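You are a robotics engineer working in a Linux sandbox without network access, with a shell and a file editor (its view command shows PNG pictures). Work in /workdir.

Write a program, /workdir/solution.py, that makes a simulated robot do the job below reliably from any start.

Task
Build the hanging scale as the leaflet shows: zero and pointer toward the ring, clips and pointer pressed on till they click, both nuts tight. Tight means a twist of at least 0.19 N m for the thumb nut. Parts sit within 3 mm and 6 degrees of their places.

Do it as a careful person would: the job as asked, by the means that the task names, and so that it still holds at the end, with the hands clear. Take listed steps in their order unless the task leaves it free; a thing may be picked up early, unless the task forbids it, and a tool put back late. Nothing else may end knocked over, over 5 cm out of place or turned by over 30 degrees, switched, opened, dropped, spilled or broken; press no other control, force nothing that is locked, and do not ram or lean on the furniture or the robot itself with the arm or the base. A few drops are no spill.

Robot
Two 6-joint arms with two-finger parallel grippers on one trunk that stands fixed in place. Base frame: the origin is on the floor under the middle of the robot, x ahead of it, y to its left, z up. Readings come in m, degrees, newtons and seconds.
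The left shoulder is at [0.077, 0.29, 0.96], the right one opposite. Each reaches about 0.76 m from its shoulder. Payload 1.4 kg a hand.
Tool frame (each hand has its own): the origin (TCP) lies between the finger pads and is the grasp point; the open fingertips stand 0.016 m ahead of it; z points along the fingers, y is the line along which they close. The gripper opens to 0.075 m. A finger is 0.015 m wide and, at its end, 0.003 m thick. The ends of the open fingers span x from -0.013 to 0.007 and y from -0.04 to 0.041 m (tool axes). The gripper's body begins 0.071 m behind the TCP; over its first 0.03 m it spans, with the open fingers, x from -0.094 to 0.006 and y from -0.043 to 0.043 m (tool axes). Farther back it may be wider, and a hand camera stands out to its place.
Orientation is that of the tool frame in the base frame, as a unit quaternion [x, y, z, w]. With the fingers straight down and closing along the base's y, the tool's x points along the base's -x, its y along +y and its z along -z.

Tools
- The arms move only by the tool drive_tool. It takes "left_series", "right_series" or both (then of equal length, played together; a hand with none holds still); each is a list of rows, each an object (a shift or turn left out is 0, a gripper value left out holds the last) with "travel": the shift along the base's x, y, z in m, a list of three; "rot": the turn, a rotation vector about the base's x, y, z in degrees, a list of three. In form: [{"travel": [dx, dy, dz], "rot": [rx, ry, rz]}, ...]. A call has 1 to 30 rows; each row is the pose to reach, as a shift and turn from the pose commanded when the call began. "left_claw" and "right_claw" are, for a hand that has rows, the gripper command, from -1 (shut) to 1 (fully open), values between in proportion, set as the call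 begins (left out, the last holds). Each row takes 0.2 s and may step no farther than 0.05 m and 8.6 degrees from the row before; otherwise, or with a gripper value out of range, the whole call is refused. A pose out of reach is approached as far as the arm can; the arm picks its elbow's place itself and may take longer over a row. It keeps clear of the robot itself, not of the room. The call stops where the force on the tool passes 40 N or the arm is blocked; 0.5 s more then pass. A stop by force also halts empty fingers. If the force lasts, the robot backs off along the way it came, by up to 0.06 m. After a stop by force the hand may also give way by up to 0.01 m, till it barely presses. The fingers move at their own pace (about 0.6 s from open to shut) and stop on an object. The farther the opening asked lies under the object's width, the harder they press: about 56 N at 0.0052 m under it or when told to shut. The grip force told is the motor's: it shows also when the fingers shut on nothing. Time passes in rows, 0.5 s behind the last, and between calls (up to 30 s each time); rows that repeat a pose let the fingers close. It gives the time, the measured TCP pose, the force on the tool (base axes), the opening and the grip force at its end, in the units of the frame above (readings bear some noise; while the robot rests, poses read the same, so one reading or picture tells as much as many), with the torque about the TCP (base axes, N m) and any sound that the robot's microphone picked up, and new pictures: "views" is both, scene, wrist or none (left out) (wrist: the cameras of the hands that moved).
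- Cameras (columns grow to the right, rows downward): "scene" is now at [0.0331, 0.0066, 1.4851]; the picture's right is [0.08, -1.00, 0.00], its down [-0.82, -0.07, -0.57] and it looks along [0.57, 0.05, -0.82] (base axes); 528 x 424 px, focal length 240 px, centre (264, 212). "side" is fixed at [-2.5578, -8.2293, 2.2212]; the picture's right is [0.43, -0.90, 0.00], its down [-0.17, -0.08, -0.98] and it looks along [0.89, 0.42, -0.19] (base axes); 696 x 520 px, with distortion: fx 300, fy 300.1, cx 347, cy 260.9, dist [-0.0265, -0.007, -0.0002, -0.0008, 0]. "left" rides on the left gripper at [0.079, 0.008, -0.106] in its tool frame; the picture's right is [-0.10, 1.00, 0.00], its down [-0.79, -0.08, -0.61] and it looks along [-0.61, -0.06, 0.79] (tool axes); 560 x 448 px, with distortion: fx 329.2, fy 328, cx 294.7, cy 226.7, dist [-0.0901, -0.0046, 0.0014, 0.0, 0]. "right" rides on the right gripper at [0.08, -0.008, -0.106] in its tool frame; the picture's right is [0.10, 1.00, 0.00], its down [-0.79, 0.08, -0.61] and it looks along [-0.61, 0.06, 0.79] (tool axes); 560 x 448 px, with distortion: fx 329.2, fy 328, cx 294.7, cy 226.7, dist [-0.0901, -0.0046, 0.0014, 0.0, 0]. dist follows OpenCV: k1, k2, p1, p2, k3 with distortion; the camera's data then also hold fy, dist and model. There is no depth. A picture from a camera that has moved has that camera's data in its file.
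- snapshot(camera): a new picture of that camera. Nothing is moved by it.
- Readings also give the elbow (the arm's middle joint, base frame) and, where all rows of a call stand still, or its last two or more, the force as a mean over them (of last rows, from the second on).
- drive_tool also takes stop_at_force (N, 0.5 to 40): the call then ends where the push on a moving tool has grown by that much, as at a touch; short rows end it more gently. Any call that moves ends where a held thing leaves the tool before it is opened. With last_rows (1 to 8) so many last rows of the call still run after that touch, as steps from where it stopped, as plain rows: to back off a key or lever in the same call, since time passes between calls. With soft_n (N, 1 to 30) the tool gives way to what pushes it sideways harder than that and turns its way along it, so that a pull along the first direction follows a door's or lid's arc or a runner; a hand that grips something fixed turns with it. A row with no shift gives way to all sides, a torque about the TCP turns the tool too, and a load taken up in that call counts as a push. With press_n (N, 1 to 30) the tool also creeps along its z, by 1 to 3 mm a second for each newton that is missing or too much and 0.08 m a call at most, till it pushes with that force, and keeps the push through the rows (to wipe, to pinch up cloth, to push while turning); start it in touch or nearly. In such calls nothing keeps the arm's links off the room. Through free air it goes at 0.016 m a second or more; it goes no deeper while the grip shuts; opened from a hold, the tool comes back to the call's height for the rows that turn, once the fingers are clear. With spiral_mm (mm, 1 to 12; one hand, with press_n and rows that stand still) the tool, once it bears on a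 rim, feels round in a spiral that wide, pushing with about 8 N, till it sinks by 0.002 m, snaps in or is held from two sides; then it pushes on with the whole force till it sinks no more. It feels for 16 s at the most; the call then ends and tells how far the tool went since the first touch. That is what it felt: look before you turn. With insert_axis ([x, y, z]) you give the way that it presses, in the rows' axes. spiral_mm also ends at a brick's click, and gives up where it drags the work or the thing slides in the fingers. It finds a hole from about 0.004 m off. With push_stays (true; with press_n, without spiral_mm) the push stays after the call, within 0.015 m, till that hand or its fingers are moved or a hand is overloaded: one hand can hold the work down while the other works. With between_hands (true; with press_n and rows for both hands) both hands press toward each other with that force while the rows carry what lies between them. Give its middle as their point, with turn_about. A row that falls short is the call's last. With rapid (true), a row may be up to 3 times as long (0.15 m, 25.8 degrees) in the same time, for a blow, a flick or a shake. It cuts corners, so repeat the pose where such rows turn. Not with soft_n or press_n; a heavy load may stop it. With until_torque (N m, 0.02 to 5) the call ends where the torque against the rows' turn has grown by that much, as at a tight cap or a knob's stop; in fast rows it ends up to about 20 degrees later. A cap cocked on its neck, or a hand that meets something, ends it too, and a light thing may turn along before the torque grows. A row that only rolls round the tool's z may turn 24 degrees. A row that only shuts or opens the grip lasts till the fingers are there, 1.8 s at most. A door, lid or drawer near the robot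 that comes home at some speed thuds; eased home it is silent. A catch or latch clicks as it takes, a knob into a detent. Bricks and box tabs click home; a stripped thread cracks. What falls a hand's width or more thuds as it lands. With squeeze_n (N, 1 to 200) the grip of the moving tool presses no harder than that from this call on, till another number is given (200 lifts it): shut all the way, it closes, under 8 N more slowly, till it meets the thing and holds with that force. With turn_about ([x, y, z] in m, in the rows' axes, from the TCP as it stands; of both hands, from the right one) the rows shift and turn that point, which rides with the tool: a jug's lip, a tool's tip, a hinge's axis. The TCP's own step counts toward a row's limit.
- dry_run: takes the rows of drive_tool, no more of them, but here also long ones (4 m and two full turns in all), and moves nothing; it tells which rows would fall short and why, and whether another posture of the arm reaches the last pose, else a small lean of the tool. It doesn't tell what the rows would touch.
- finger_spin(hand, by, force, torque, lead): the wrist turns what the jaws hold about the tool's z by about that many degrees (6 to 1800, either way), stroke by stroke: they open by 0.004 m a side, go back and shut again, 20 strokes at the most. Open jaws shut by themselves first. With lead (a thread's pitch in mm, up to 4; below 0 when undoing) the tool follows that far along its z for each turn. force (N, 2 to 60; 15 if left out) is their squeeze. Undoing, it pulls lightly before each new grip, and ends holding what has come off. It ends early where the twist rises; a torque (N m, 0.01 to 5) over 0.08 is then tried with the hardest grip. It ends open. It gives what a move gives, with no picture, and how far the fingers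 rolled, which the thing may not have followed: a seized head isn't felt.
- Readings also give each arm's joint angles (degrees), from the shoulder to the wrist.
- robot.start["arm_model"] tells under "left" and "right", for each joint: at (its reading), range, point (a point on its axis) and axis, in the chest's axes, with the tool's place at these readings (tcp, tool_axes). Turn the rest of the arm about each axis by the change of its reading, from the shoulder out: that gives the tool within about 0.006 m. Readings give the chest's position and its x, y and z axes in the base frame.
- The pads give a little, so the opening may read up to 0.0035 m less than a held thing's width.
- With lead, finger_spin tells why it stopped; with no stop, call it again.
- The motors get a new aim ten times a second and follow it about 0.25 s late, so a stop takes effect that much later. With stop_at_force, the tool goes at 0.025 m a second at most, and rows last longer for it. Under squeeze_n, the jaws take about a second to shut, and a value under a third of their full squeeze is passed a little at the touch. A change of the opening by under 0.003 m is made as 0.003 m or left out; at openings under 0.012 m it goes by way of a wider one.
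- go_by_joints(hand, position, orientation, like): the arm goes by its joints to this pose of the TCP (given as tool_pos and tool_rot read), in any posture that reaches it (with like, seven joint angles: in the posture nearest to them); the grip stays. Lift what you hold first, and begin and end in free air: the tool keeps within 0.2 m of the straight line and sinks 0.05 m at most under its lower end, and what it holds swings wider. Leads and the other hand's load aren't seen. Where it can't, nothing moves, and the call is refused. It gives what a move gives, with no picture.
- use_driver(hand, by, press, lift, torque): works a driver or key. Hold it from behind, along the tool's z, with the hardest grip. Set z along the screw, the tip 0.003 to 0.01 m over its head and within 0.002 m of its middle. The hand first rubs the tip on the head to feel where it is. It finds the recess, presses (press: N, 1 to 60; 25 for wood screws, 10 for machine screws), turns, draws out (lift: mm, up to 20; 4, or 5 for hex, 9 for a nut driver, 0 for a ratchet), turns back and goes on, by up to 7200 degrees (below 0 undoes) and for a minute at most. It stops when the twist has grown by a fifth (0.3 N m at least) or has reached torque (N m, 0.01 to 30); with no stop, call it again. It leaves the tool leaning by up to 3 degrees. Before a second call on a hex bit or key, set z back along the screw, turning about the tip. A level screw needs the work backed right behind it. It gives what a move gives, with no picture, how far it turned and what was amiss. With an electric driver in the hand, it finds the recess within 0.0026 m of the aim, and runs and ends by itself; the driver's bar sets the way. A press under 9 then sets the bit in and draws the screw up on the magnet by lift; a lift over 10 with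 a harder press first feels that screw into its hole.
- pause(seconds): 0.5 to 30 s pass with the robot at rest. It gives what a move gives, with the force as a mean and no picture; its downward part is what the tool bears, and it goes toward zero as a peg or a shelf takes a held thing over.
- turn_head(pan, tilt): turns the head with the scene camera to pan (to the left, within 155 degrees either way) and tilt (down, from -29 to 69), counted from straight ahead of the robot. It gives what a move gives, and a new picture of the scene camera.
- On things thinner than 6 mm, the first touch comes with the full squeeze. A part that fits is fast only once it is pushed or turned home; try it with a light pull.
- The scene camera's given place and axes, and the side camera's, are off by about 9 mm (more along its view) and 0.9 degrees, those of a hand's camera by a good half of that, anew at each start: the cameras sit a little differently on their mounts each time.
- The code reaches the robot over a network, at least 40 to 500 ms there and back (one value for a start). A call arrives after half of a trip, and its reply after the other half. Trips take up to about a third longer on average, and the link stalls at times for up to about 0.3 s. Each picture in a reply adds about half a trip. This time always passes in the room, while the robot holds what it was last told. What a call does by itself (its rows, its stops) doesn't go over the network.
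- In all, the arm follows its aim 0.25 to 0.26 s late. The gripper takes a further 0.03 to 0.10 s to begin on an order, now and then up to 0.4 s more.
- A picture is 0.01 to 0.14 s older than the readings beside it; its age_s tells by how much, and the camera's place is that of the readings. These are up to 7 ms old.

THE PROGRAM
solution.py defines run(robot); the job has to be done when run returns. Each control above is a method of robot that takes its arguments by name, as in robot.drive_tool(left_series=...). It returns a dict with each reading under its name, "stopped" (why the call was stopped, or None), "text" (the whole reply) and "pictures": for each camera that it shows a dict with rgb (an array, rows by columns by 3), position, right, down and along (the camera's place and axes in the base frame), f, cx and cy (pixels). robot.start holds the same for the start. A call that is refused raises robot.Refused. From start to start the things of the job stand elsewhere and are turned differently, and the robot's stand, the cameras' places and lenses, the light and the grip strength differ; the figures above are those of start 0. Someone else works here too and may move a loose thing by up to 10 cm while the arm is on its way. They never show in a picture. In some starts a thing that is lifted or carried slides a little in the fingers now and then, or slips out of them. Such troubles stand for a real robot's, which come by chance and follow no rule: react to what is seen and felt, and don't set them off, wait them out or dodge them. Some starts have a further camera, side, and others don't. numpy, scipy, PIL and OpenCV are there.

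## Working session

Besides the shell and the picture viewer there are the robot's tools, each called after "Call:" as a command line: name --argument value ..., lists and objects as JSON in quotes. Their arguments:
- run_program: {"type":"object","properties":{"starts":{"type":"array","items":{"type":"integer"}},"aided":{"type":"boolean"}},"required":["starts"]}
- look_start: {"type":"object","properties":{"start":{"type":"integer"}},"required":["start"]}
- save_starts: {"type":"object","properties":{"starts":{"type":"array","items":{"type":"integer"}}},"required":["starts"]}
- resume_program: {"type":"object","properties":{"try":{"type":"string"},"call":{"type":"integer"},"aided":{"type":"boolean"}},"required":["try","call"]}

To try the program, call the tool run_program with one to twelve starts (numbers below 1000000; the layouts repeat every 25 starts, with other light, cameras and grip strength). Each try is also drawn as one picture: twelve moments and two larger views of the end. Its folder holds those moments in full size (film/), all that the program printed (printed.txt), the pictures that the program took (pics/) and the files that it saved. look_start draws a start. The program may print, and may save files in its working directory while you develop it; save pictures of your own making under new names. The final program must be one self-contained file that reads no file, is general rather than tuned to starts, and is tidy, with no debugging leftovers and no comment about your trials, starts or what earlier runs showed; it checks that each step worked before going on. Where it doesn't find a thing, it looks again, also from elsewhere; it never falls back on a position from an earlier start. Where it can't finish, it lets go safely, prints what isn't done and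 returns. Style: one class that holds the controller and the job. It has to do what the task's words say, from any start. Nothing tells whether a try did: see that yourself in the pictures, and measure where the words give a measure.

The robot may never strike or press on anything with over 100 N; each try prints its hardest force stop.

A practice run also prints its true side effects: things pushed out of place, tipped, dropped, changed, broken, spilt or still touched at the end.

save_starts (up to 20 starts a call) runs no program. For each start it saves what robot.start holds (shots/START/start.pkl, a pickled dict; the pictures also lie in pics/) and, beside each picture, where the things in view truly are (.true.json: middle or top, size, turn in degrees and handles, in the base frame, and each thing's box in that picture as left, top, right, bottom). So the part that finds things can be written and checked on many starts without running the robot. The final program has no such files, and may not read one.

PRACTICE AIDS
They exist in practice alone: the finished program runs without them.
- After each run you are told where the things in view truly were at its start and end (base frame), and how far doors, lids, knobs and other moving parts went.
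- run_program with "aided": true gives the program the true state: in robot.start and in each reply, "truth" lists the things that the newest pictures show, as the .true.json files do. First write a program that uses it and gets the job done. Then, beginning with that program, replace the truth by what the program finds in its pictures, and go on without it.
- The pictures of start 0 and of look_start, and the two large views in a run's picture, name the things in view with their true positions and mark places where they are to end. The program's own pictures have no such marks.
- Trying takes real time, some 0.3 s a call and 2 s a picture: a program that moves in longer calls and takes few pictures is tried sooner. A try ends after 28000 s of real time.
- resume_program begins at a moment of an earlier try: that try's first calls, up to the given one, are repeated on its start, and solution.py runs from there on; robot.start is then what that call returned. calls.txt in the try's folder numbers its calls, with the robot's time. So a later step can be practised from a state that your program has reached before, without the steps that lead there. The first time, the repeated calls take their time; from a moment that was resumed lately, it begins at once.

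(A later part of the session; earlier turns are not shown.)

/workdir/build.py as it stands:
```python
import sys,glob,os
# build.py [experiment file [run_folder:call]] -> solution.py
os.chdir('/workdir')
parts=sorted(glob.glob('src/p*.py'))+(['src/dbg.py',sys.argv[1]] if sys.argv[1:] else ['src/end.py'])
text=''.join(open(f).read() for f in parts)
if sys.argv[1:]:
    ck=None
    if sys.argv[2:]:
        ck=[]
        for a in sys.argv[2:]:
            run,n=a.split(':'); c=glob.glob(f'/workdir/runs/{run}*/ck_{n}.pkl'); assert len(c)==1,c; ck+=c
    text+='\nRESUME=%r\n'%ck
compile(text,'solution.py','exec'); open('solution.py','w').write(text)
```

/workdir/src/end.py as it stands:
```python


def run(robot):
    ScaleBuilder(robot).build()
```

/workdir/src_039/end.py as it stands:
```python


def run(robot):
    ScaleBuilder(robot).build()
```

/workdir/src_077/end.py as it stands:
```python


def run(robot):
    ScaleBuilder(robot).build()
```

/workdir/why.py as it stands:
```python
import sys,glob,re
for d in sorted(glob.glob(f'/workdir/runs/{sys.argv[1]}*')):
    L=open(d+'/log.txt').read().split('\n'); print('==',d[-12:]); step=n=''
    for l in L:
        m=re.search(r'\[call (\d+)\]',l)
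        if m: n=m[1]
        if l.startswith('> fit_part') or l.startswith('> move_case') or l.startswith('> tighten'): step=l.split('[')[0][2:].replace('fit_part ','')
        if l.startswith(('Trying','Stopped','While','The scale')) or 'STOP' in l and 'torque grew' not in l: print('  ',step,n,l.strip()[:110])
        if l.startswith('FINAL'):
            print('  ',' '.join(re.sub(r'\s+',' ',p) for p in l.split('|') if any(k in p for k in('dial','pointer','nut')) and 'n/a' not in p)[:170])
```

Call:
run_program --starts '[240,241,242,243,244,245,246,247,248,249,250,251]' --aided true

```text
start 240: the program ran to its end; ended at 1753 s after 1102 calls; force stops 0; side effects: none; picture: runs/077_start240/film.png
truly, at the start (base frame, m): ring hanger middle [0.543, -0.445, 0.748], turned -9.0 degrees; hook bar middle [0.679, -0.244, 0.748], turned -95.0 degrees; coil spring middle [0.434, -0.106, 0.746], turned -10.0 degrees; coil spring middle [0.431, -0.35, 0.746], turned -10.0 degrees; brass pinion middle [0.52, 0.145, 0.778], turned -90.0 degrees; bearing bridge middle [0.478, 0.277, 0.751], turned -87.0 degrees; scale dial middle [0.755, -0.427, 0.745], turned -27.0 degrees; glazed cover middle [0.724, 0.323, 0.755], turned 89.0 degrees; scale pointer middle [0.458, -0.56, 0.746], turned 125.0 degrees; push clip middle [0.511, -0.028, 0.746], turned 67.0 degrees; thumb nut middle [0.49, -0.13, 0.753], turned 31.0 degrees; push clip middle [0.482, 0.033, 0.746], turned -94.0 degrees; thumb nut middle [0.474, 0.077, 0.753], turned 167.0 degrees
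truly, at the end (base frame, m): ring hanger middle [0.538, -0.24, 0.752], turned -65.0 degrees; hook bar middle [0.399, -0.305, 0.752], turned -65.0 degrees; scale dial middle [0.455, -0.279, 0.787], turned -64.0 degrees; glazed cover middle [0.454, -0.28, 0.801], turned 115.0 degrees; scale pointer middle [0.474, -0.27, 0.803], turned -64.0 degrees; thumb nut middle [0.408, -0.184, 0.812], turned -119.0 degrees; thumb nut middle [0.499, -0.375, 0.812], turned -112.0 degrees; scale case middle [0.454, -0.28, 0.773], turned -65.0 degrees
305 views, clock 1753 calls 1102 cpu 114 MB 203

start 241: the program ran to its end; ended at 2566 s after 1469 calls; force stops 0; side effects: none; picture: runs/077_start241/film.png
truly, at the start (base frame, m): ring hanger middle [0.491, -0.382, 0.748], turned -21.0 degrees; hook bar middle [0.672, -0.265, 0.748], turned 120.0 degrees; coil spring middle [0.416, 0.034, 0.746], turned -84.0 degrees; coil spring middle [0.442, -0.15, 0.746], turned -112.0 degrees; brass pinion middle [0.47, 0.145, 0.778], turned -90.0 degrees; bearing bridge middle [0.471, 0.293, 0.76], turned -91.0 degrees; scale dial middle [0.74, -0.453, 0.745], turned -13.0 degrees; glazed cover middle [0.737, 0.299, 0.755], turned 22.0 degrees; scale pointer middle [0.454, -0.578, 0.746], turned -166.0 degrees; push clip middle [0.509, 0.477, 0.746], turned -91.0 degrees; thumb nut middle [0.655, 0.116, 0.753], turned 128.0 degrees; push clip middle [0.434, 0.259, 0.754], turned 30.0 degrees; thumb nut middle [0.533, 0.127, 0.753], turned 105.0 degrees; scale case middle [0.575, -0.05, 0.791], turned -90.0 degrees
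truly, at the end (base frame, m): ring hanger middle [0.354, 0.087, 0.752], turned 24.0 degrees; hook bar middle [0.414, -0.053, 0.752], turned 24.0 degrees; scale dial middle [0.39, 0.003, 0.787], turned 23.0 degrees; glazed cover middle [0.39, 0.002, 0.801], turned -157.0 degrees; scale pointer middle [0.382, 0.023, 0.803], turned 23.0 degrees; thumb nut middle [0.488, 0.043, 0.812], turned 41.0 degrees; thumb nut middle [0.293, -0.039, 0.812], turned -21.0 degrees
394 views, clock 2566 calls 1469 cpu 211 MB 238

start 242: the program ran to its end; ended at 1991 s after 1025 calls; force stops 0; side effects: none; picture: runs/077_start242/film.png
truly, at the start (base frame, m): ring hanger middle [0.409, -0.204, 0.748], turned 131.0 degrees; hook bar middle [0.576, -0.144, 0.748], turned -77.0 degrees; coil spring middle [0.44, -0.021, 0.746], turned 108.0 degrees; coil spring middle [0.455, 0.105, 0.746], turned -138.0 degrees; brass pinion middle [0.47, 0.295, 0.778], turned -90.0 degrees; bearing bridge middle [0.468, 0.44, 0.76], turned -91.0 degrees; scale dial middle [0.64, -0.345, 0.745], turned 121.0 degrees; glazed cover middle [0.672, 0.464, 0.755], turned -176.0 degrees; scale pointer middle [0.502, -0.283, 0.746], turned -5.0 degrees; push clip middle [0.428, 0.393, 0.754], turned -13.0 degrees; thumb nut middle [0.66, 0.325, 0.753], turned 78.0 degrees; push clip middle [0.353, 0.383, 0.746], turned -123.0 degrees; thumb nut middle [0.417, 0.35, 0.764], turned -90.0 degrees; scale case middle [0.575, 0.1, 0.791], turned -90.0 degrees
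truly, at the end (base frame, m): ring hanger middle [0.339, 0.114, 0.752], turned 42.0 degrees; hook bar middle [0.443, 0.0, 0.752], turned 42.0 degrees; coil spring middle [0.376, 0.025, 0.753], turned 42.0 degrees; coil spring middle [0.426, 0.069, 0.753], turned 42.0 degrees; bearing bridge middle [0.402, 0.045, 0.765], turned -138.0 degrees; scale dial middle [0.403, 0.045, 0.787], turned 43.0 degrees; glazed cover middle [0.402, 0.045, 0.801], turned -138.0 degrees; scale pointer middle [0.387, 0.061, 0.803], turned 43.0 degrees; thumb nut middle [0.48, 0.116, 0.812], turned 45.0 degrees; thumb nut middle [0.323, -0.027, 0.812], turned 15.0 degrees
281 views, clock 1991 calls 1025 cpu 111 MB 243

start 243: the program ran to its end; ended at 2550 s after 1373 calls; force stops 0; side effects: none; picture: runs/077_start243/film.png
truly, at the start (base frame, m): ring hanger middle [0.41, -0.365, 0.748], turned -136.0 degrees; hook bar middle [0.62, -0.022, 0.748], turned 88.0 degrees; coil spring middle [0.372, 0.281, 0.746], turned 12.0 degrees; coil spring middle [0.391, -0.164, 0.746], turned -139.0 degrees; brass pinion middle [0.42, 0.395, 0.778], turned -90.0 degrees; bearing bridge middle [0.42, 0.542, 0.76], turned -90.0 degrees; scale dial middle [0.622, -0.237, 0.745], turned -94.0 degrees; glazed cover middle [0.692, 0.594, 0.755], turned 166.0 degrees; scale pointer middle [0.361, -0.015, 0.746], turned 10.0 degrees; thumb nut middle [0.382, 0.518, 0.761], turned -79.0 degrees; push clip middle [0.326, 0.549, 0.748], turned -101.0 degrees; thumb nut middle [0.518, 0.371, 0.753], turned -82.0 degrees; scale case middle [0.525, 0.2, 0.791], turned -90.0 degrees
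truly, at the end (base frame, m): ring hanger middle [0.449, -0.036, 0.752], turned -120.0 degrees; hook bar middle [0.317, 0.042, 0.752], turned -121.0 degrees; scale dial middle [0.37, 0.011, 0.787], turned -121.0 degrees; glazed cover middle [0.368, 0.011, 0.801], turned -121.0 degrees; scale pointer middle [0.388, 0.0, 0.803], turned -121.0 degrees; thumb nut middle [0.315, -0.08, 0.812], turned -47.0 degrees; thumb nut middle [0.424, 0.102, 0.812], turned -162.0 degrees
387 views, clock 2550 calls 1373 cpu 204 MB 295

start 244: the program ran to its end; ended at 1891 s after 1167 calls; force stops 0; side effects: none; picture: runs/077_start244/film.png
truly, at the start (base frame, m): ring hanger middle [0.469, -0.278, 0.748], turned -33.0 degrees; hook bar middle [0.707, -0.191, 0.748], turned 1.0 degrees; coil spring middle [0.55, -0.144, 0.746], turned -71.0 degrees; coil spring middle [0.45, 0.135, 0.746], turned 175.0 degrees; brass pinion middle [0.52, 0.245, 0.778], turned -90.0 degrees; bearing bridge middle [0.52, 0.392, 0.76], turned -90.0 degrees; scale dial middle [0.658, -0.425, 0.745], turned 118.0 degrees; glazed cover middle [0.795, 0.398, 0.755], turned 55.0 degrees; scale pointer middle [0.469, -0.464, 0.746], turned 57.0 degrees; push clip middle [0.43, 0.324, 0.746], turned -14.0 degrees; thumb nut middle [0.501, 0.108, 0.753], turned -146.0 degrees; push clip middle [0.593, 0.468, 0.746], turned 152.0 degrees; thumb nut middle [0.468, 0.444, 0.761], turned -152.0 degrees; scale case middle [0.625, 0.05, 0.791], turned -90.0 degrees
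truly, at the end (base frame, m): ring hanger middle [0.532, -0.269, 0.752], turned -80.0 degrees; hook bar middle [0.381, -0.295, 0.752], turned -80.0 degrees; coil spring middle [0.437, -0.251, 0.753], turned -80.0 degrees; coil spring middle [0.448, -0.318, 0.753], turned -80.0 degrees; bearing bridge middle [0.44, -0.284, 0.765], turned 100.0 degrees; scale dial middle [0.44, -0.285, 0.787], turned -80.0 degrees; glazed cover middle [0.44, -0.286, 0.801], turned -80.0 degrees; scale pointer middle [0.462, -0.281, 0.803], turned -80.0 degrees; thumb nut middle [0.458, -0.389, 0.812], turned -108.0 degrees; thumb nut middle [0.423, -0.18, 0.812], turned -66.0 degrees; scale case middle [0.441, -0.285, 0.773], turned -80.0 degrees
321 views, clock 1891 calls 1167 cpu 136 MB 221

start 245: the program ran to its end; ended at 1688 s after 1041 calls; force stops 0; side effects: none; picture: runs/077_start245/film.png
truly, at the start (base frame, m): ring hanger middle [0.408, -0.268, 0.748], turned 127.0 degrees; hook bar middle [0.64, -0.2, 0.748], turned -86.0 degrees; coil spring middle [0.431, -0.094, 0.746], turned -133.0 degrees; coil spring middle [0.444, 0.075, 0.746], turned 175.0 degrees; brass pinion middle [0.47, 0.195, 0.778], turned -90.0 degrees; bearing bridge middle [0.468, 0.31, 0.759], turned -89.0 degrees; scale dial middle [0.637, -0.379, 0.745], turned 61.0 degrees; glazed cover middle [0.703, 0.384, 0.755], turned 38.0 degrees; scale pointer middle [0.403, -0.454, 0.746], turned 144.0 degrees; push clip middle [0.402, 0.317, 0.754], turned -15.0 degrees; thumb nut middle [0.372, 0.138, 0.753], turned -39.0 degrees; push clip middle [0.521, 0.3, 0.746], turned 76.0 degrees; thumb nut middle [0.366, 0.046, 0.753], turned 141.0 degrees; scale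 case middle [0.575, 0.0, 0.791], turned -90.0 degrees
truly, at the end (base frame, m): ring hanger middle [0.491, -0.195, 0.752], turned -61.0 degrees; hook bar middle [0.357, -0.269, 0.752], turned -61.0 degrees; scale dial middle [0.41, -0.239, 0.787], turned -60.0 degrees; glazed cover middle [0.41, -0.24, 0.801], turned -61.0 degrees; scale pointer middle [0.428, -0.229, 0.803], turned -60.0 degrees; thumb nut middle [0.461, -0.332, 0.812], turned -101.0 degrees; thumb nut middle [0.358, -0.147, 0.812], turned -137.0 degrees; scale case middle [0.409, -0.24, 0.773], turned -61.0 degrees
294 views, clock 1688 calls 1041 cpu 126 MB 219

start 246: the program ran to its end; ended at 1827 s after 995 calls; force stops 0; side effects: none; picture: runs/077_start246/film.png
truly, at the start (base frame, m): ring hanger middle [0.467, -0.281, 0.748], turned -87.0 degrees; hook bar middle [0.549, -0.174, 0.748], turned -86.0 degrees; coil spring middle [0.459, 0.047, 0.746], turned -34.0 degrees; coil spring middle [0.419, -0.06, 0.746], turned -118.0 degrees; brass pinion middle [0.47, 0.245, 0.778], turned -90.0 degrees; bearing bridge middle [0.443, 0.344, 0.756], turned -91.0 degrees; scale dial middle [0.634, -0.358, 0.745], turned 178.0 degrees; glazed cover middle [0.725, 0.409, 0.755], turned 52.0 degrees; scale pointer middle [0.404, -0.408, 0.746], turned 137.0 degrees; push clip middle [0.404, 0.355, 0.754], turned 37.0 degrees; thumb nut middle [0.36, 0.254, 0.751], turned -173.0 degrees; push clip middle [0.459, 0.177, 0.746], turned -27.0 degrees; thumb nut middle [0.398, 0.15, 0.753], turned 61.0 degrees; scale case middle [0.575, 0.05, 0.791], turned -90.0 degrees
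truly, at the end (base frame, m): ring hanger middle [0.473, -0.105, 0.752], turned -124.0 degrees; hook bar middle [0.345, -0.02, 0.752], turned -123.0 degrees; scale dial middle [0.395, -0.053, 0.787], turned -123.0 degrees; glazed cover middle [0.396, -0.054, 0.801], turned -124.0 degrees; scale pointer middle [0.414, -0.066, 0.803], turned -123.0 degrees; thumb nut middle [0.454, 0.035, 0.812], turned 44.0 degrees; thumb nut middle [0.337, -0.142, 0.812], turned -3.0 degrees
279 views, clock 1827 calls 995 cpu 129 MB 222

start 247: the program ran to its end; ended at 2426 s after 1214 calls; force stops 0; side effects: none; picture: runs/077_start247/film.png
truly, at the start (base frame, m): ring hanger middle [0.417, -0.38, 0.748], turned 133.0 degrees; hook bar middle [0.726, 0.162, 0.748], turned 175.0 degrees; coil spring middle [0.407, 0.199, 0.746], turned 146.0 degrees; coil spring middle [0.414, -0.094, 0.746], turned -3.0 degrees; brass pinion middle [0.47, 0.345, 0.778], turned -90.0 degrees; bearing bridge middle [0.462, 0.493, 0.76], turned -94.0 degrees; scale dial middle [0.689, -0.324, 0.745], turned -99.0 degrees; glazed cover middle [0.649, 0.516, 0.755], turned 108.0 degrees; scale pointer middle [0.735, -0.094, 0.746], turned -67.0 degrees; thumb nut middle [0.432, 0.035, 0.753], turned 140.0 degrees; push clip middle [0.734, 0.294, 0.746], turned -125.0 degrees; thumb nut middle [0.402, 0.585, 0.754], turned 97.0 degrees
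truly, at the end (base frame, m): hook bar middle [0.342, 0.031, 0.752], turned -124.0 degrees; scale dial middle [0.393, -0.002, 0.787], turned -124.0 degrees; glazed cover middle [0.392, -0.003, 0.801], turned 56.0 degrees; scale pointer middle [0.41, -0.014, 0.803], turned -123.0 degrees; thumb nut middle [0.451, 0.086, 0.812], turned 172.0 degrees; thumb nut middle [0.333, -0.09, 0.812], turned 86.0 degrees
337 views, clock 2426 calls 1214 cpu 183 MB 265

start 248: the program ran to its end; ended at 2135 s after 1098 calls; force stops 0; side effects: none; picture: runs/077_start248/film.png
truly, at the start (base frame, m): ring hanger middle [0.443, -0.205, 0.748], turned -164.0 degrees; hook bar middle [0.616, -0.113, 0.748], turned 84.0 degrees; coil spring middle [0.438, -0.001, 0.746], turned -16.0 degrees; coil spring middle [0.426, 0.194, 0.746], turned 140.0 degrees; brass pinion middle [0.47, 0.345, 0.778], turned -90.0 degrees; bearing bridge middle [0.449, 0.46, 0.759], turned -79.0 degrees; scale dial middle [0.754, -0.301, 0.745], turned 46.0 degrees; glazed cover middle [0.785, 0.478, 0.755], turned 150.0 degrees; scale pointer middle [0.492, -0.354, 0.746], turned -101.0 degrees; push clip middle [0.516, 0.356, 0.746], turned -53.0 degrees; thumb nut middle [0.592, 0.408, 0.753], turned -148.0 degrees; push clip middle [0.371, 0.382, 0.746], turned 78.0 degrees; thumb nut middle [0.578, 0.323, 0.753], turned -60.0 degrees
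truly, at the end (base frame, m): ring hanger middle [0.471, -0.037, 0.752], turned -123.0 degrees; hook bar middle [0.341, 0.046, 0.752], turned -122.0 degrees; coil spring middle [0.413, 0.04, 0.753], turned 57.0 degrees; bearing bridge middle [0.392, 0.013, 0.765], turned 57.0 degrees; scale dial middle [0.392, 0.013, 0.787], turned -124.0 degrees; glazed cover middle [0.393, 0.014, 0.801], turned -123.0 degrees; scale pointer middle [0.411, 0.001, 0.803], turned -124.0 degrees; thumb nut middle [0.335, -0.075, 0.812], turned -75.0 degrees; thumb nut middle [0.45, 0.102, 0.812], turned 165.0 degrees
301 views, clock 2135 calls 1098 cpu 154 MB 265

start 249: the program ran to its end; ended at 2082 s after 1204 calls; force stops 0; side effects: none; picture: runs/077_start249/film.png
truly, at the start (base frame, m): ring hanger middle [0.439, -0.273, 0.748], turned -155.0 degrees; hook bar middle [0.652, -0.137, 0.748], turned 101.0 degrees; coil spring middle [0.408, -0.091, 0.746], turned 147.0 degrees; coil spring middle [0.417, 0.14, 0.746], turned 90.0 degrees; brass pinion middle [0.47, 0.245, 0.778], turned -90.0 degrees; bearing bridge middle [0.421, 0.393, 0.751], turned -91.0 degrees; scale dial middle [0.696, -0.302, 0.745], turned -178.0 degrees; glazed cover middle [0.68, 0.4, 0.755], turned 27.0 degrees; scale pointer middle [0.547, -0.363, 0.746], turned 170.0 degrees; push clip middle [0.507, 0.552, 0.746], turned -141.0 degrees; thumb nut middle [0.363, 0.317, 0.753], turned 22.0 degrees; push clip middle [0.465, 0.53, 0.746], turned 168.0 degrees; thumb nut middle [0.438, 0.192, 0.753], turned 131.0 degrees
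truly, at the end (base frame, m): ring hanger middle [0.458, -0.093, 0.752], turned -137.0 degrees; hook bar middle [0.354, 0.02, 0.752], turned -138.0 degrees; scale dial middle [0.396, -0.025, 0.787], turned -138.0 degrees; glazed cover middle [0.395, -0.024, 0.801], turned -138.0 degrees; scale pointer middle [0.41, -0.041, 0.803], turned -138.0 degrees; thumb nut middle [0.317, -0.097, 0.812], turned 73.0 degrees; thumb nut middle [0.473, 0.047, 0.812], turned -166.0 degrees
333 views, clock 2082 calls 1204 cpu 161 MB 220

start 250: the program ran to its end; ended at 1859 s after 1114 calls; force stops 0; side effects: none; picture: runs/077_start250/film.png
truly, at the start (base frame, m): ring hanger middle [0.416, -0.203, 0.748], turned 169.0 degrees; hook bar middle [0.584, -0.107, 0.748], turned -85.0 degrees; coil spring middle [0.441, 0.047, 0.746], turned -1.0 degrees; coil spring middle [0.728, 0.085, 0.746], turned 120.0 degrees; brass pinion middle [0.47, 0.295, 0.778], turned -90.0 degrees; bearing bridge middle [0.456, 0.444, 0.76], turned -92.0 degrees; scale dial middle [0.685, -0.309, 0.745], turned 174.0 degrees; glazed cover middle [0.717, 0.446, 0.755], turned 55.0 degrees; scale pointer middle [0.468, -0.356, 0.746], turned -115.0 degrees; push clip middle [0.359, 0.331, 0.746], turned -82.0 degrees; thumb nut middle [0.372, 0.186, 0.753], turned 129.0 degrees; push clip middle [0.47, 0.582, 0.746], turned -164.0 degrees; thumb nut middle [0.392, 0.029, 0.753], turned 124.0 degrees; scale case middle [0.575, 0.1, 0.791], turned -90.0 degrees
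truly, at the end (base frame, m): ring hanger middle [0.461, -0.052, 0.752], turned -137.0 degrees; hook bar middle [0.356, 0.06, 0.752], turned -137.0 degrees; scale dial middle [0.397, 0.016, 0.787], turned -137.0 degrees; glazed cover middle [0.397, 0.017, 0.801], turned 43.0 degrees; scale pointer middle [0.412, 0.0, 0.803], turned -135.0 degrees; thumb nut middle [0.32, -0.056, 0.812], turned 76.0 degrees; thumb nut middle [0.474, 0.088, 0.812], turned 165.0 degrees
318 views, clock 1859 calls 1114 cpu 153 MB 255

start 251: the program ran to its end; ended at 1799 s after 1045 calls; force stops 0; side effects: none; picture: runs/077_start251/film.png
truly, at the start (base frame, m): ring hanger middle [0.38, -0.341, 0.748], turned 132.0 degrees; hook bar middle [0.61, -0.223, 0.748], turned 91.0 degrees; coil spring middle [0.504, -0.358, 0.746], turned 180.0 degrees; coil spring middle [0.409, -0.163, 0.746], turned -175.0 degrees; brass pinion middle [0.47, 0.145, 0.778], turned -90.0 degrees; bearing bridge middle [0.47, 0.292, 0.76], turned -90.0 degrees; scale dial middle [0.635, -0.494, 0.745], turned -101.0 degrees; glazed cover middle [0.685, 0.278, 0.755], turned 88.0 degrees; scale pointer middle [0.703, -0.332, 0.746], turned -81.0 degrees; push clip middle [0.473, 0.478, 0.746], turned 177.0 degrees; thumb nut middle [0.429, 0.288, 0.761], turned -94.0 degrees; push clip middle [0.447, 0.033, 0.746], turned 124.0 degrees; thumb nut middle [0.371, 0.15, 0.753], turned 180.0 degrees
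truly, at the end (base frame, m): hook bar middle [0.353, 0.064, 0.752], turned -138.0 degrees; scale dial middle [0.393, 0.019, 0.787], turned -139.0 degrees; glazed cover middle [0.393, 0.017, 0.801], turned -139.0 degrees; scale pointer middle [0.407, 0.002, 0.803], turned -139.0 degrees; thumb nut middle [0.473, 0.088, 0.812], turned -106.0 degrees; thumb nut middle [0.312, -0.051, 0.812], turned 8.0 degrees
299 views, clock 1799 calls 1045 cpu 142 MB 207
```

```bash
cd /workdir && python why.py 077
```

```text
== 077_start240
   tighten 1  973 The scale is built.
    dial [-0.5 1.3 -0.5 1. 0. ]   pointer [-0.2 1.4 -1. 1. 0. ]   nut [-0.4 -1.1 -5.8 -0. 0. ]   nut [-0.9 0.6 -5.8 -0. 0. ]
== 077_start241
   clip 1  479 STOP 505 drive_tool stopped in row 5 (left hand): it sank and bears again, or is held from two sides; the comm
   tighten 1  1147 The scale is built.
    dial [ 0.4 0.9 -0.5 0. 0. ]   pointer [ 0.8 1.5 -1. 0. 0. ]   nut [ 0.7 0.2 -5.8 -0. 0. ]   nut [ 0.2 -0.6 -5.8 0. 0. ]
== 077_start242
   tighten 1  896 The scale is built.
    dial [ 0.7 -0.7 -0.5 1. 0. ]   pointer [-0.1 0.9 -1. 1. 0. ]   nut [-0.9 -0.6 -5.8 -0. 0. ]   nut [-0.5 0.6 -5.8 0. 0. ]
== 077_start243
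   nut 0  707 STOP 708 drive_tool stopped in row 13 (left hand): the held thing left the tool; the commanded pose is now the
   nut 0  707 Trying again: the arm met something on its way, or lost its load.
   tighten 0  844 Trying again: the nut is not in its place.
   tighten 0  954 Trying again: the nut is not in its place.
   tighten 1  1250 The scale is built.
    dial [-0.5 0.9 -0.5 0. 0. ]   pointer [-0.4 1. -1. 0. 0. ]   nut [-0.3 0.3 -5.8 -0. 0. ]   nut [-0.2 0.6 -5.8 0. 0. ]
== 077_start244
   tighten 1  1038 The scale is built.
    dial [-0.2 -1. -0.5 0. 0. ]   pointer [-0.3 0.4 -1. 0. 0. ]   nut [-0.5 0.5 -5.8 0. 0. ]   nut [-0.6 -1.3 -5.8 -0. 0. ]
== 077_start245
   tighten 1  909 The scale is built.
    dial [-0.4 1.4 -0.5 1. 0. ]   pointer [-0. 1. -1. 1. 0.]   nut [-0.1 0.5 -5.8 -0. 0. ]   nut [-0.3 0.9 -5.8 -0. 0. ]
== 077_start246
   tighten 1  870 The scale is built.
    dial [-0.3 -1.4 -0.5 1. 0. ]   pointer [ 0.2 0.6 -1. 1. 0. ]   nut [-0.2 -1.7 -5.8 0. 0. ]   nut [-0.1 0.3 -5.8 0. 0. ]
== 077_start247
   tighten 1  1086 The scale is built.
    dial [-0.6 0.8 -0.5 0. 0. ]   pointer [ 0.2 0.6 -1. 1. 0. ]   nut [ 0.1 -0.3 -5.8 -0. 0. ]   nut [-0.1 0.3 -5.8 -0. 0. ]
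== 077_start248
   hanger 0  167 STOP 177 drive_tool stopped in row 2 (right hand): the held thing left the tool; the commanded pose is now the
   hanger 0  167 Trying again: the hand met something, or lost its load.
   nut 1  902 STOP 903 drive_tool stopped in row 5 (left hand): the held thing left the tool; the commanded pose is now the 
   nut 1  902 Trying again: the arm met something on its way, or lost its load.
   tighten 1  963 The scale is built.
    dial [ 1.4 -0.3 -0.5 -1. 0. ]   pointer [ 0.7 1.2 -1. -1. 0. ]   nut [ 1.2 -0.1 -5.8 -0. 0. ]   nut [ 0.2 -0.2 -5.8 0. 0. ]
== 077_start249
   nut 0  658 STOP 659 drive_tool stopped in row 9 (left hand): the held thing left the tool; the commanded pose is now the 
   nut 0  658 Trying again: the arm met something on its way, or lost its load.
   nut 1  999 STOP 1000 drive_tool stopped in row 10 (left hand): the held thing left the tool; the commanded pose is now th
   nut 1  999 Trying again: the arm met something on its way, or lost its load.
   tighten 1  1083 The scale is built.
    dial [-0.7 0.7 -0.5 0. 0. ]   pointer [-0.4 0.9 -1. 0. 0. ]   nut [-0.1 -1.3 -5.8 -0. 0. ]   nut [ 0.1 1.3 -5.8 -0. 0. ]
== 077_start250
   tighten 1  993 The scale is built.
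    dial [ 0. 0. -0.5 0. 0. ]   pointer [ 0.7 0.9 -1. 2. 0. ]   nut [ 0.6 -0.1 -5.8 -0. 0. ]   nut [-0.6 0.1 -5.8 -0. 0. ]
== 077_start251
   tighten 1  923 The scale is built.
    dial [-0.7 -0.8 -0.5 0. 0. ]   pointer [-0.1 0.3 -1. 0. 0. ]   nut [-0.3 -0.3 -5.8 0. 0. ]   nut [ 0.4 -1.1 -5.8 0. 0. ]
```

```bash
cd /workdir && grep -n "def " src/p8.py; sed -n '/def touch_rim/,/def persist/p' src/p8.py
```

```text
4:    def fitted(self, kind, index):
8:    def check_case(self, view, spin=2, felt=False, stud=None):
26:    def check_stud(self, view, stud):
36:    def offset(self, thing, seat, aside=False):
49:    def approach(self, thing, seat, height):
59:    def aim(self, thing, seat, height, close):
70:    def gauge(self, thing, seat):
84:    def next_try(self, thing, missed, bias=0):
94:    def insert(self, thing, seat):
127:    def cap(self, cover, seat):
132:        def hinged(height, pitch, yaw=0):
136:        def misses(aside=False):
165:    def clicked(self):
168:    def snap(self, thing):
176:    def touch_rim(self, hand, seat, stroke):
191:    def tighten(self, index):
234:    def seat_of(self, kind, index):
244:    def release(self, thing, seat, fast=False):
270:    def straighten(self, thing, hand, grasp, seat):
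287:    def fit_part(self, kind, index):
310:    def do_step(self, kind, index):
317:    def empty_hands(self):
338:    def persist(self, step, *arguments):
350:    def build(self):
    def touch_rim(self, hand, seat, stroke):
        """Touches the cover's rim with shut fingers, well beside the nut that they turn, to learn just how high it is for this arm."""
        shifts = frame((turn('z', [30, -30]) @ rim_by(seat))[:, :3, 3] - seat[:3, 3] - GRIP * UP)
        tools = (shifts @ stroke[:, None]).reshape(-1, 4, 4)
        tool = tools[(self.strain(hand, self.case['T'] @ tools) + 0.1 * np.arange(len(tools))).argmin()]
        self.travel(hand, raised(self.case['T'] @ tool, 0.035), SHUT)
        if not self.check_case(self.look(hand)):
            raise Mishap('the case has moved')
        self.settle(hand, raised(self.case['T'] @ tool, 0.01), MM, 2)
        self.press(hand, 3, 0.015)
        rise = gap(self.case['T'] @ tool, self.tool(hand))[2] + MM / 2
        if abs(rise) > 10 * MM:
            raise Mishap("the cover's rim is not where it was seen")
        self.case['T'] = raised(self.case['T'], rise)

    def tighten(self, index):
        """Runs a nut down its stud stroke by stroke till it is snug, then slowly turns it tight."""
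        nut, seat, snug, tight = self.fitted('nut', index), SEATS['nut'][index], 0, False
        cost = np.minimum(*self.spinning(index, np.array([self.case['T'], self.site])) + np.reshape((0, 5), (2, 1, 1, 1)))
        if np.isinf(cost.min()):
            raise RuntimeError('a nut is out of reach')
        k, span, first = np.unravel_index(cost.argmin(), cost.shape)
        hand, poses = HANDS[k], seat @ np.roll(SPINS, -first, 0)[:STROKES[span] + 1]
        self.make_way(hand)
        self.touch_rim(hand, seat, poses)
        self.travel(hand, raised(self.case['T'] @ poses[0], 0.03), WIDE)
        places, pull = [], np.zeros(3)
        for stroke in range(120):
            if not self.check_case(self.look(hand), 2, True, seat) or self.near_edge():
                break
            places.append((self.case['T'] @ seat)[:3, 3] * (1, 1, 0))
            if stroke:  # a stroke tends to drag the scale along, so the next one pulls against that
                pull = pull - 0.6 * (places[-1] - places[-2]) - 0.12 * (places[-1] - places[0])
                pull *= 0.012 / max(length(pull), 0.012)
            else:
                self.settle(hand, raised(self.case['T'] @ poses[0], 0.018), MM, 2)
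            self.settle(hand, self.case['T'] @ poses[0], MM, 2)
            self.grip(hand, 0)
            if self.opening(hand) < 0.02:
                break
            path = self.case['T'] @ (seat @ turn('z', -np.arange(1.5, 16, 1.5)) @ inv(seat) @ poses[0] if snug else poses[1:])
            path[:, :3, 3] += np.outer(np.linspace(0, not snug, len(path) + 1)[1:], pull)
            resisted = not self.drive(hand, path, until_torque=TWISTS[snug])
            turned = -gap(self.case['T'] @ poses[0], self.tool(hand))[5]
            nut['seat'] = raised(seat, max(nut['seat'][2, 3] - seat[2, 3] - PITCH * turned / (2 * np.pi), -THREAD))
            if snug and resisted:
                tight = True
                break
            back = self.case['T'] @ poses[max(round(turned / (7.5 * DEG)), 0)::-1]
            back[:, :3, 3] += np.outer(np.linspace(1, 0, len(back)), gap(back[0], self.tool(hand))[:3] * (1, 1, 0)) + 6 * MM * UP
            self.drive(hand, [self.tool(hand), self.tool(hand), back[0], *back], WIDE, 5)
            snug = (snug + 1) % len(TWISTS) if snug or resisted else 0
        seat = raised(seat, -THREAD) if tight else nut['seat']
        nut.update(hand=hand, hold=inv(self.tool(hand)) @ self.pose(nut), seat=None)
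        self.release(nut, seat, tight)
        if not tight:
            raise Mishap('a nut is not tight')

    def seat_of(self, kind, index):
        """Where a part is to go in the case. A spring goes by the pins of the bars as they lie; the pointer's pin leans with the dial."""
        seat = SEATS[kind][index]
        if kind == 'pointer':
            seat = frame(self.all('dial')[0]['seat'][:3, 3] * (0.6, 0.6, 0)) @ seat
        if kind == 'spring':
            a, b = [carry(self.all(bar)[0]['seat'], (seat[0, 3], 0, 0)) for bar in ('hook bar', 'hanger')]
            seat = frame((*(a + b)[:2] / 2, seat[2, 3])) @ turn('z', np.degrees(np.arctan2(a[0] - b[0], b[1] - a[1])))
        return seat

    def release(self, thing, seat, fast=False):
        """Lets a part go and looks, from several sides if need be, whether it sits in its place. Gives how it lies off that.

        A part that was felt or heard to be fast counts as in place in any case."""
        hand, kind = thing['hand'], thing['kind']
        self.let_go(thing)
        thing['T'] = self.case['T'] @ seat
        for again in range(4):
            view = self.glance(middle(kind, thing['T']), close_range(kind)) if again else self.look(hand)
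            if view and self.check_case(view, stud=seat if kind == 'nut' else None):
                found = self.see(view, thing, (1.5, 0.3, 0.05, 2 if kind != 'cover' else 0.3), 6, self.case['T'] @ seat)
                x = gap(self.case['T'] @ seat, found['T'])
                if found['share'] > 0.5 and (found['headed'] and length(x[:2]) < 5 * MM if kind == 'dial' else length(x[:2]) < 2.4 * MM):
                    thing['seat'], self.views = inv(self.case['T']) @ found['T'] if kind in PLAYING else seat, []
                    return x
            elif again:
                self.seek_case()
                thing['T'] = self.case['T'] @ seat
        if not fast:
            self.seek(thing)
            x = gap(self.case['T'] @ seat, thing['T'])
            if kind != 'nut' or length(x[:2]) > 6 * MM or length(x[3:5]) > 12 * DEG:
                raise Mishap(f'the {kind} is not in its place')
        thing['seat'], self.views = seat, []
        return np.zeros(6)

    def straighten(self, thing, hand, grasp, seat):
        """Takes hold of a part on its pin again and turns it true. The dial is also centred, lest it ride on the case's wall."""
        kind = thing['kind']
        G, width = self.grasps[kind]['tool'][grasp], self.grasps[kind]['width'][grasp]
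        self.make_way(hand)
        self.travel(hand, raised(self.pose(thing) @ G, 0.03), width + 8 * MM)
        for height in (0.016, 0.012):
            self.check_case(self.look(hand))
            self.settle(hand, raised(self.pose(thing) @ G, height), 0.7 * MM, 3)
        self.lower(hand, self.pose(thing) @ G, 0)
        self.grip(hand, 0)
        thing.update(hand=hand, hold=inv(self.tool(hand)) @ self.pose(thing), seat=None, share=0.8, depth=0)
        for _ in range(2):
            x, axis = self.offset(thing, seat), frame(self.pose(thing)[:3, 3])
            shift = frame(-x[:3] * (1, 1, 0) * (kind == 'dial'))
            self.settle(hand, shift @ axis @ turn('z', -x[5] / DEG) @ inv(axis) @ self.tool(hand), 0.6 * MM, 2)

    def fit_part(self, kind, index):
        if np.isinf(self.seating(kind, index, self.case['T'][None]).min()):
            self.move_case([(kind, index)])
        final = self.seating(kind, index, self.case['T'][None])[0]
        thing = min((t for t in self.loose() if t['kind'] == kind), key=lambda t: self.route(t, final.min(0))[0])
        self.fetch(thing, final.min(0))
        hand, grasp, self.heard = thing['hand'], thing['grasp'], ''
        seat = alike(kind, self.seat_of(kind, index))[final[:, HANDS.index(hand), grasp].argmin()]
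        if kind in ('nut', 'pointer'):
            self.gauge(thing, seat)
        (self.cap if kind == 'cover' else self.insert)(thing, seat)
        if kind in CLICKING:
            self.snap(thing)
        x = self.release(thing, seat, kind in CLICKING)
        for _ in range(3):
            if abs(x[5]) > SKEW.get(kind, 180) * DEG or kind == 'dial' and length(x[:2]) > 1.95 * MM:
                self.straighten(thing, hand, grasp, seat)
                x = self.release(thing, seat, kind in CLICKING)
        if kind in SKEW and abs(x[5]) > 5 * DEG:
            raise RuntimeError(f'the {kind} does not sit straight')

    # ------------------------------------------------------------ the job

    def do_step(self, kind, index):
        self.draw_back()
        if not self.fitted(kind, index):
            self.fit_part(kind, index)
        if kind == 'nut':
            self.tighten(index)

    def empty_hands(self):
        """Puts down what the hands hold. What has fallen out of them is looked for."""
        for hand in HANDS:
            if self.now[hand + '_finger_force'] > 10 and not any(t['hand'] == hand for t in self.things):  # it grips a fitted part
                self.grip(hand, self.opening(hand) + 0.016)
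                self.lift(hand, 0.04)
        for thing in [t for t in self.things if t['hand']]:
            hand, kind = thing['hand'], thing['kind']
            stuck = not self.slide_to(hand, raised(self.tool(hand), 0.03), 0.004, stop_at_force=25)
            if stuck or self.opening(hand) < 0.7 * MM:
                self.let_go(thing)
                thing['T'] = raised(thing['T'], self.ground([thing])[cells(thing['T'][:2, 3])] - thing['T'][2, 3])
                self.seek(thing)
            elif kind == 'case':
                self.put(thing, self.site)
            else:
                k, grasp = HANDS.index(hand), thing['grasp']
                goals, costs = min(self.stopovers(kind, self.terrain()), key=lambda stop: stop[1][:, k, grasp].min())
                self.put(thing, goals[costs[:, k, grasp].argmin()])
            self.shun(thing, thing['grasp'])

    def persist(self, step, *arguments):
```

```bash
cd /workdir && for d in runs/077_start24[0-5]; do echo $d; grep -n -i "twist\|torque" $d/log.txt | cut -c1-260 | tail -4; done; ls runs/077_start240
```

```text
runs/077_start240
1293:  STOP 1089 drive_tool stopped in row 3 (right hand): the torque grew by the amount asked; the commanded pose is now the measured one
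1294:  call 1089 drive_tool {'until_torque': 0.2} r [ 500.2 -376.6  836. ] F [-3.8  1.4  0.2] w 24.2 53.4 stopped in row 3 (right hand): the torque grew by the amount asked; the commanded pose is now the measured one
1298:  STOP 1095 drive_tool stopped in row 9 (right hand): the torque grew by the amount asked; the commanded pose is now the measured one
1299:  call 1095 drive_tool {'until_torque': 0.32} r [ 500.3 -378.   835.5] F [0.6 0.6 1.5] w 24.0 53.4 stopped in row 9 (right hand): the torque grew by the amount asked; the commanded pose is now the measured one
runs/077_start241
2111:  call 1451 drive_tool {'until_torque': 0.2} l [489.7  43.2 836.2] F [10.1 -6.7 -0.7] w 24.5 52.1 stopped in row 3 (left hand): the torque grew by the amount asked; the commanded pose is now the measured one
2121:  call 1457 drive_tool {'until_torque': 0.32} l [491.1  42.2 835.9] F [10.1 -8.2  1.4] w 24.3 50.3 
2131:  STOP 1462 drive_tool stopped in row 3 (left hand): the torque grew by the amount asked; the commanded pose is now the measured one
2132:  call 1462 drive_tool {'until_torque': 0.26} l [490.3  43.9 834. ] F [-8.   4.6 -0.4] w 24.7 51.6 stopped in row 3 (left hand): the torque grew by the amount asked; the commanded pose is now the measured one
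runs/077_start242
1292:  STOP 1012 drive_tool stopped in row 3 (left hand): the torque grew by the amount asked; the commanded pose is now the measured one
1293:  call 1012 drive_tool {'until_torque': 0.2} l [477.1 118.1 837.3] F [ 5.7 -1.1  2.1] w 23.9 55.9 stopped in row 3 (left hand): the torque grew by the amount asked; the commanded pose is now the measured one
1297:  STOP 1018 drive_tool stopped in row 6 (left hand): the torque grew by the amount asked; the commanded pose is now the measured one
1298:  call 1018 drive_tool {'until_torque': 0.32} l [480.7 117.8 836.9] F [ 6.9 -2.2  1. ] w 24.7 55.8 stopped in row 6 (left hand): the torque grew by the amount asked; the commanded pose is now the measured one
runs/077_start243
1904:  STOP 1361 drive_tool stopped in row 5 (right hand): the torque grew by the amount asked; the commanded pose is now the measured one
1905:  call 1361 drive_tool {'until_torque': 0.2} r [313.3 -77.1 836.5] F [1.  2.2 2.3] w 24.2 57.4 stopped in row 5 (right hand): the torque grew by the amount asked; the commanded pose is now the measured one
1914:  STOP 1366 drive_tool stopped in row 4 (right hand): the torque grew by the amount asked; the commanded pose is now the measured one
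1915:  call 1366 drive_tool {'until_torque': 0.32} r [312.6 -76.7 836.5] F [1.5 2.3 2. ] w 24.2 57.0 stopped in row 4 (right hand): the torque grew by the amount asked; the commanded pose is now the measured one
runs/077_start244
1482:  STOP 1155 drive_tool stopped in row 4 (right hand): the torque grew by the amount asked; the commanded pose is now the measured one
1483:  call 1155 drive_tool {'until_torque': 0.2} r [ 458.1 -391.4  835.4] F [ 6.9 -0.4  1.8] w 24.1 57.5 stopped in row 4 (right hand): the torque grew by the amount asked; the commanded pose is now the measured one
1491:  STOP 1160 drive_tool stopped in row 3 (right hand): the torque grew by the amount asked; the commanded pose is now the measured one
1492:  call 1160 drive_tool {'until_torque': 0.32} r [ 457.6 -391.8  837.1] F [ 5.9 -0.6  1.4] w 24.2 56.7 stopped in row 3 (right hand): the torque grew by the amount asked; the commanded pose is now the measured one
runs/077_start245
1354:  STOP 1028 drive_tool stopped in row 5 (right hand): the torque grew by the amount asked; the commanded pose is now the measured one
1355:  call 1028 drive_tool {'until_torque': 0.2} r [ 461.7 -332.1  836.1] F [6.  1.  1.8] w 23.9 55.2 stopped in row 5 (right hand): the torque grew by the amount asked; the commanded pose is now the measured one
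1364:  STOP 1034 drive_tool stopped in row 8 (right hand): the torque grew by the amount asked; the commanded pose is now the measured one
1365:  call 1034 drive_tool {'until_torque': 0.32} r [ 461.6 -333.2  835.4] F [5.8 0.6 0.8] w 24.4 55.0 stopped in row 8 (right hand): the torque grew by the amount asked; the commanded pose is now the measured one
calls.txt
ck_1098.pkl
ck_132.pkl
ck_241.pkl
ck_269.pkl
ck_312.pkl
ck_337.pkl
ck_395.pkl
ck_454.pkl
ck_476.pkl
ck_503.pkl
ck_574.pkl
ck_616.pkl
ck_69.pkl
ck_704.pkl
ck_878.pkl
film
film.png
log.txt
pics
printed.txt
shots.pkl
solution.py
```

```bash
cd /workdir && grep -n "^TWISTS" src/*.py; python build.py && python lint.py | head -5 && grep -c "truth\|pickle\|open(" solution.py; cp solution.py final_078.py
```

```text
src/p4.py:19:TWISTS = (0.2, 0.32, 0.26, 0.21)  # N m that end a fast stroke, then slow ones; the fingers may slip sooner. A nut needs 0.19
unused local straight self
unused local chart count
unused local in_the_way self
2381 lines; >140: []
[]
0
```

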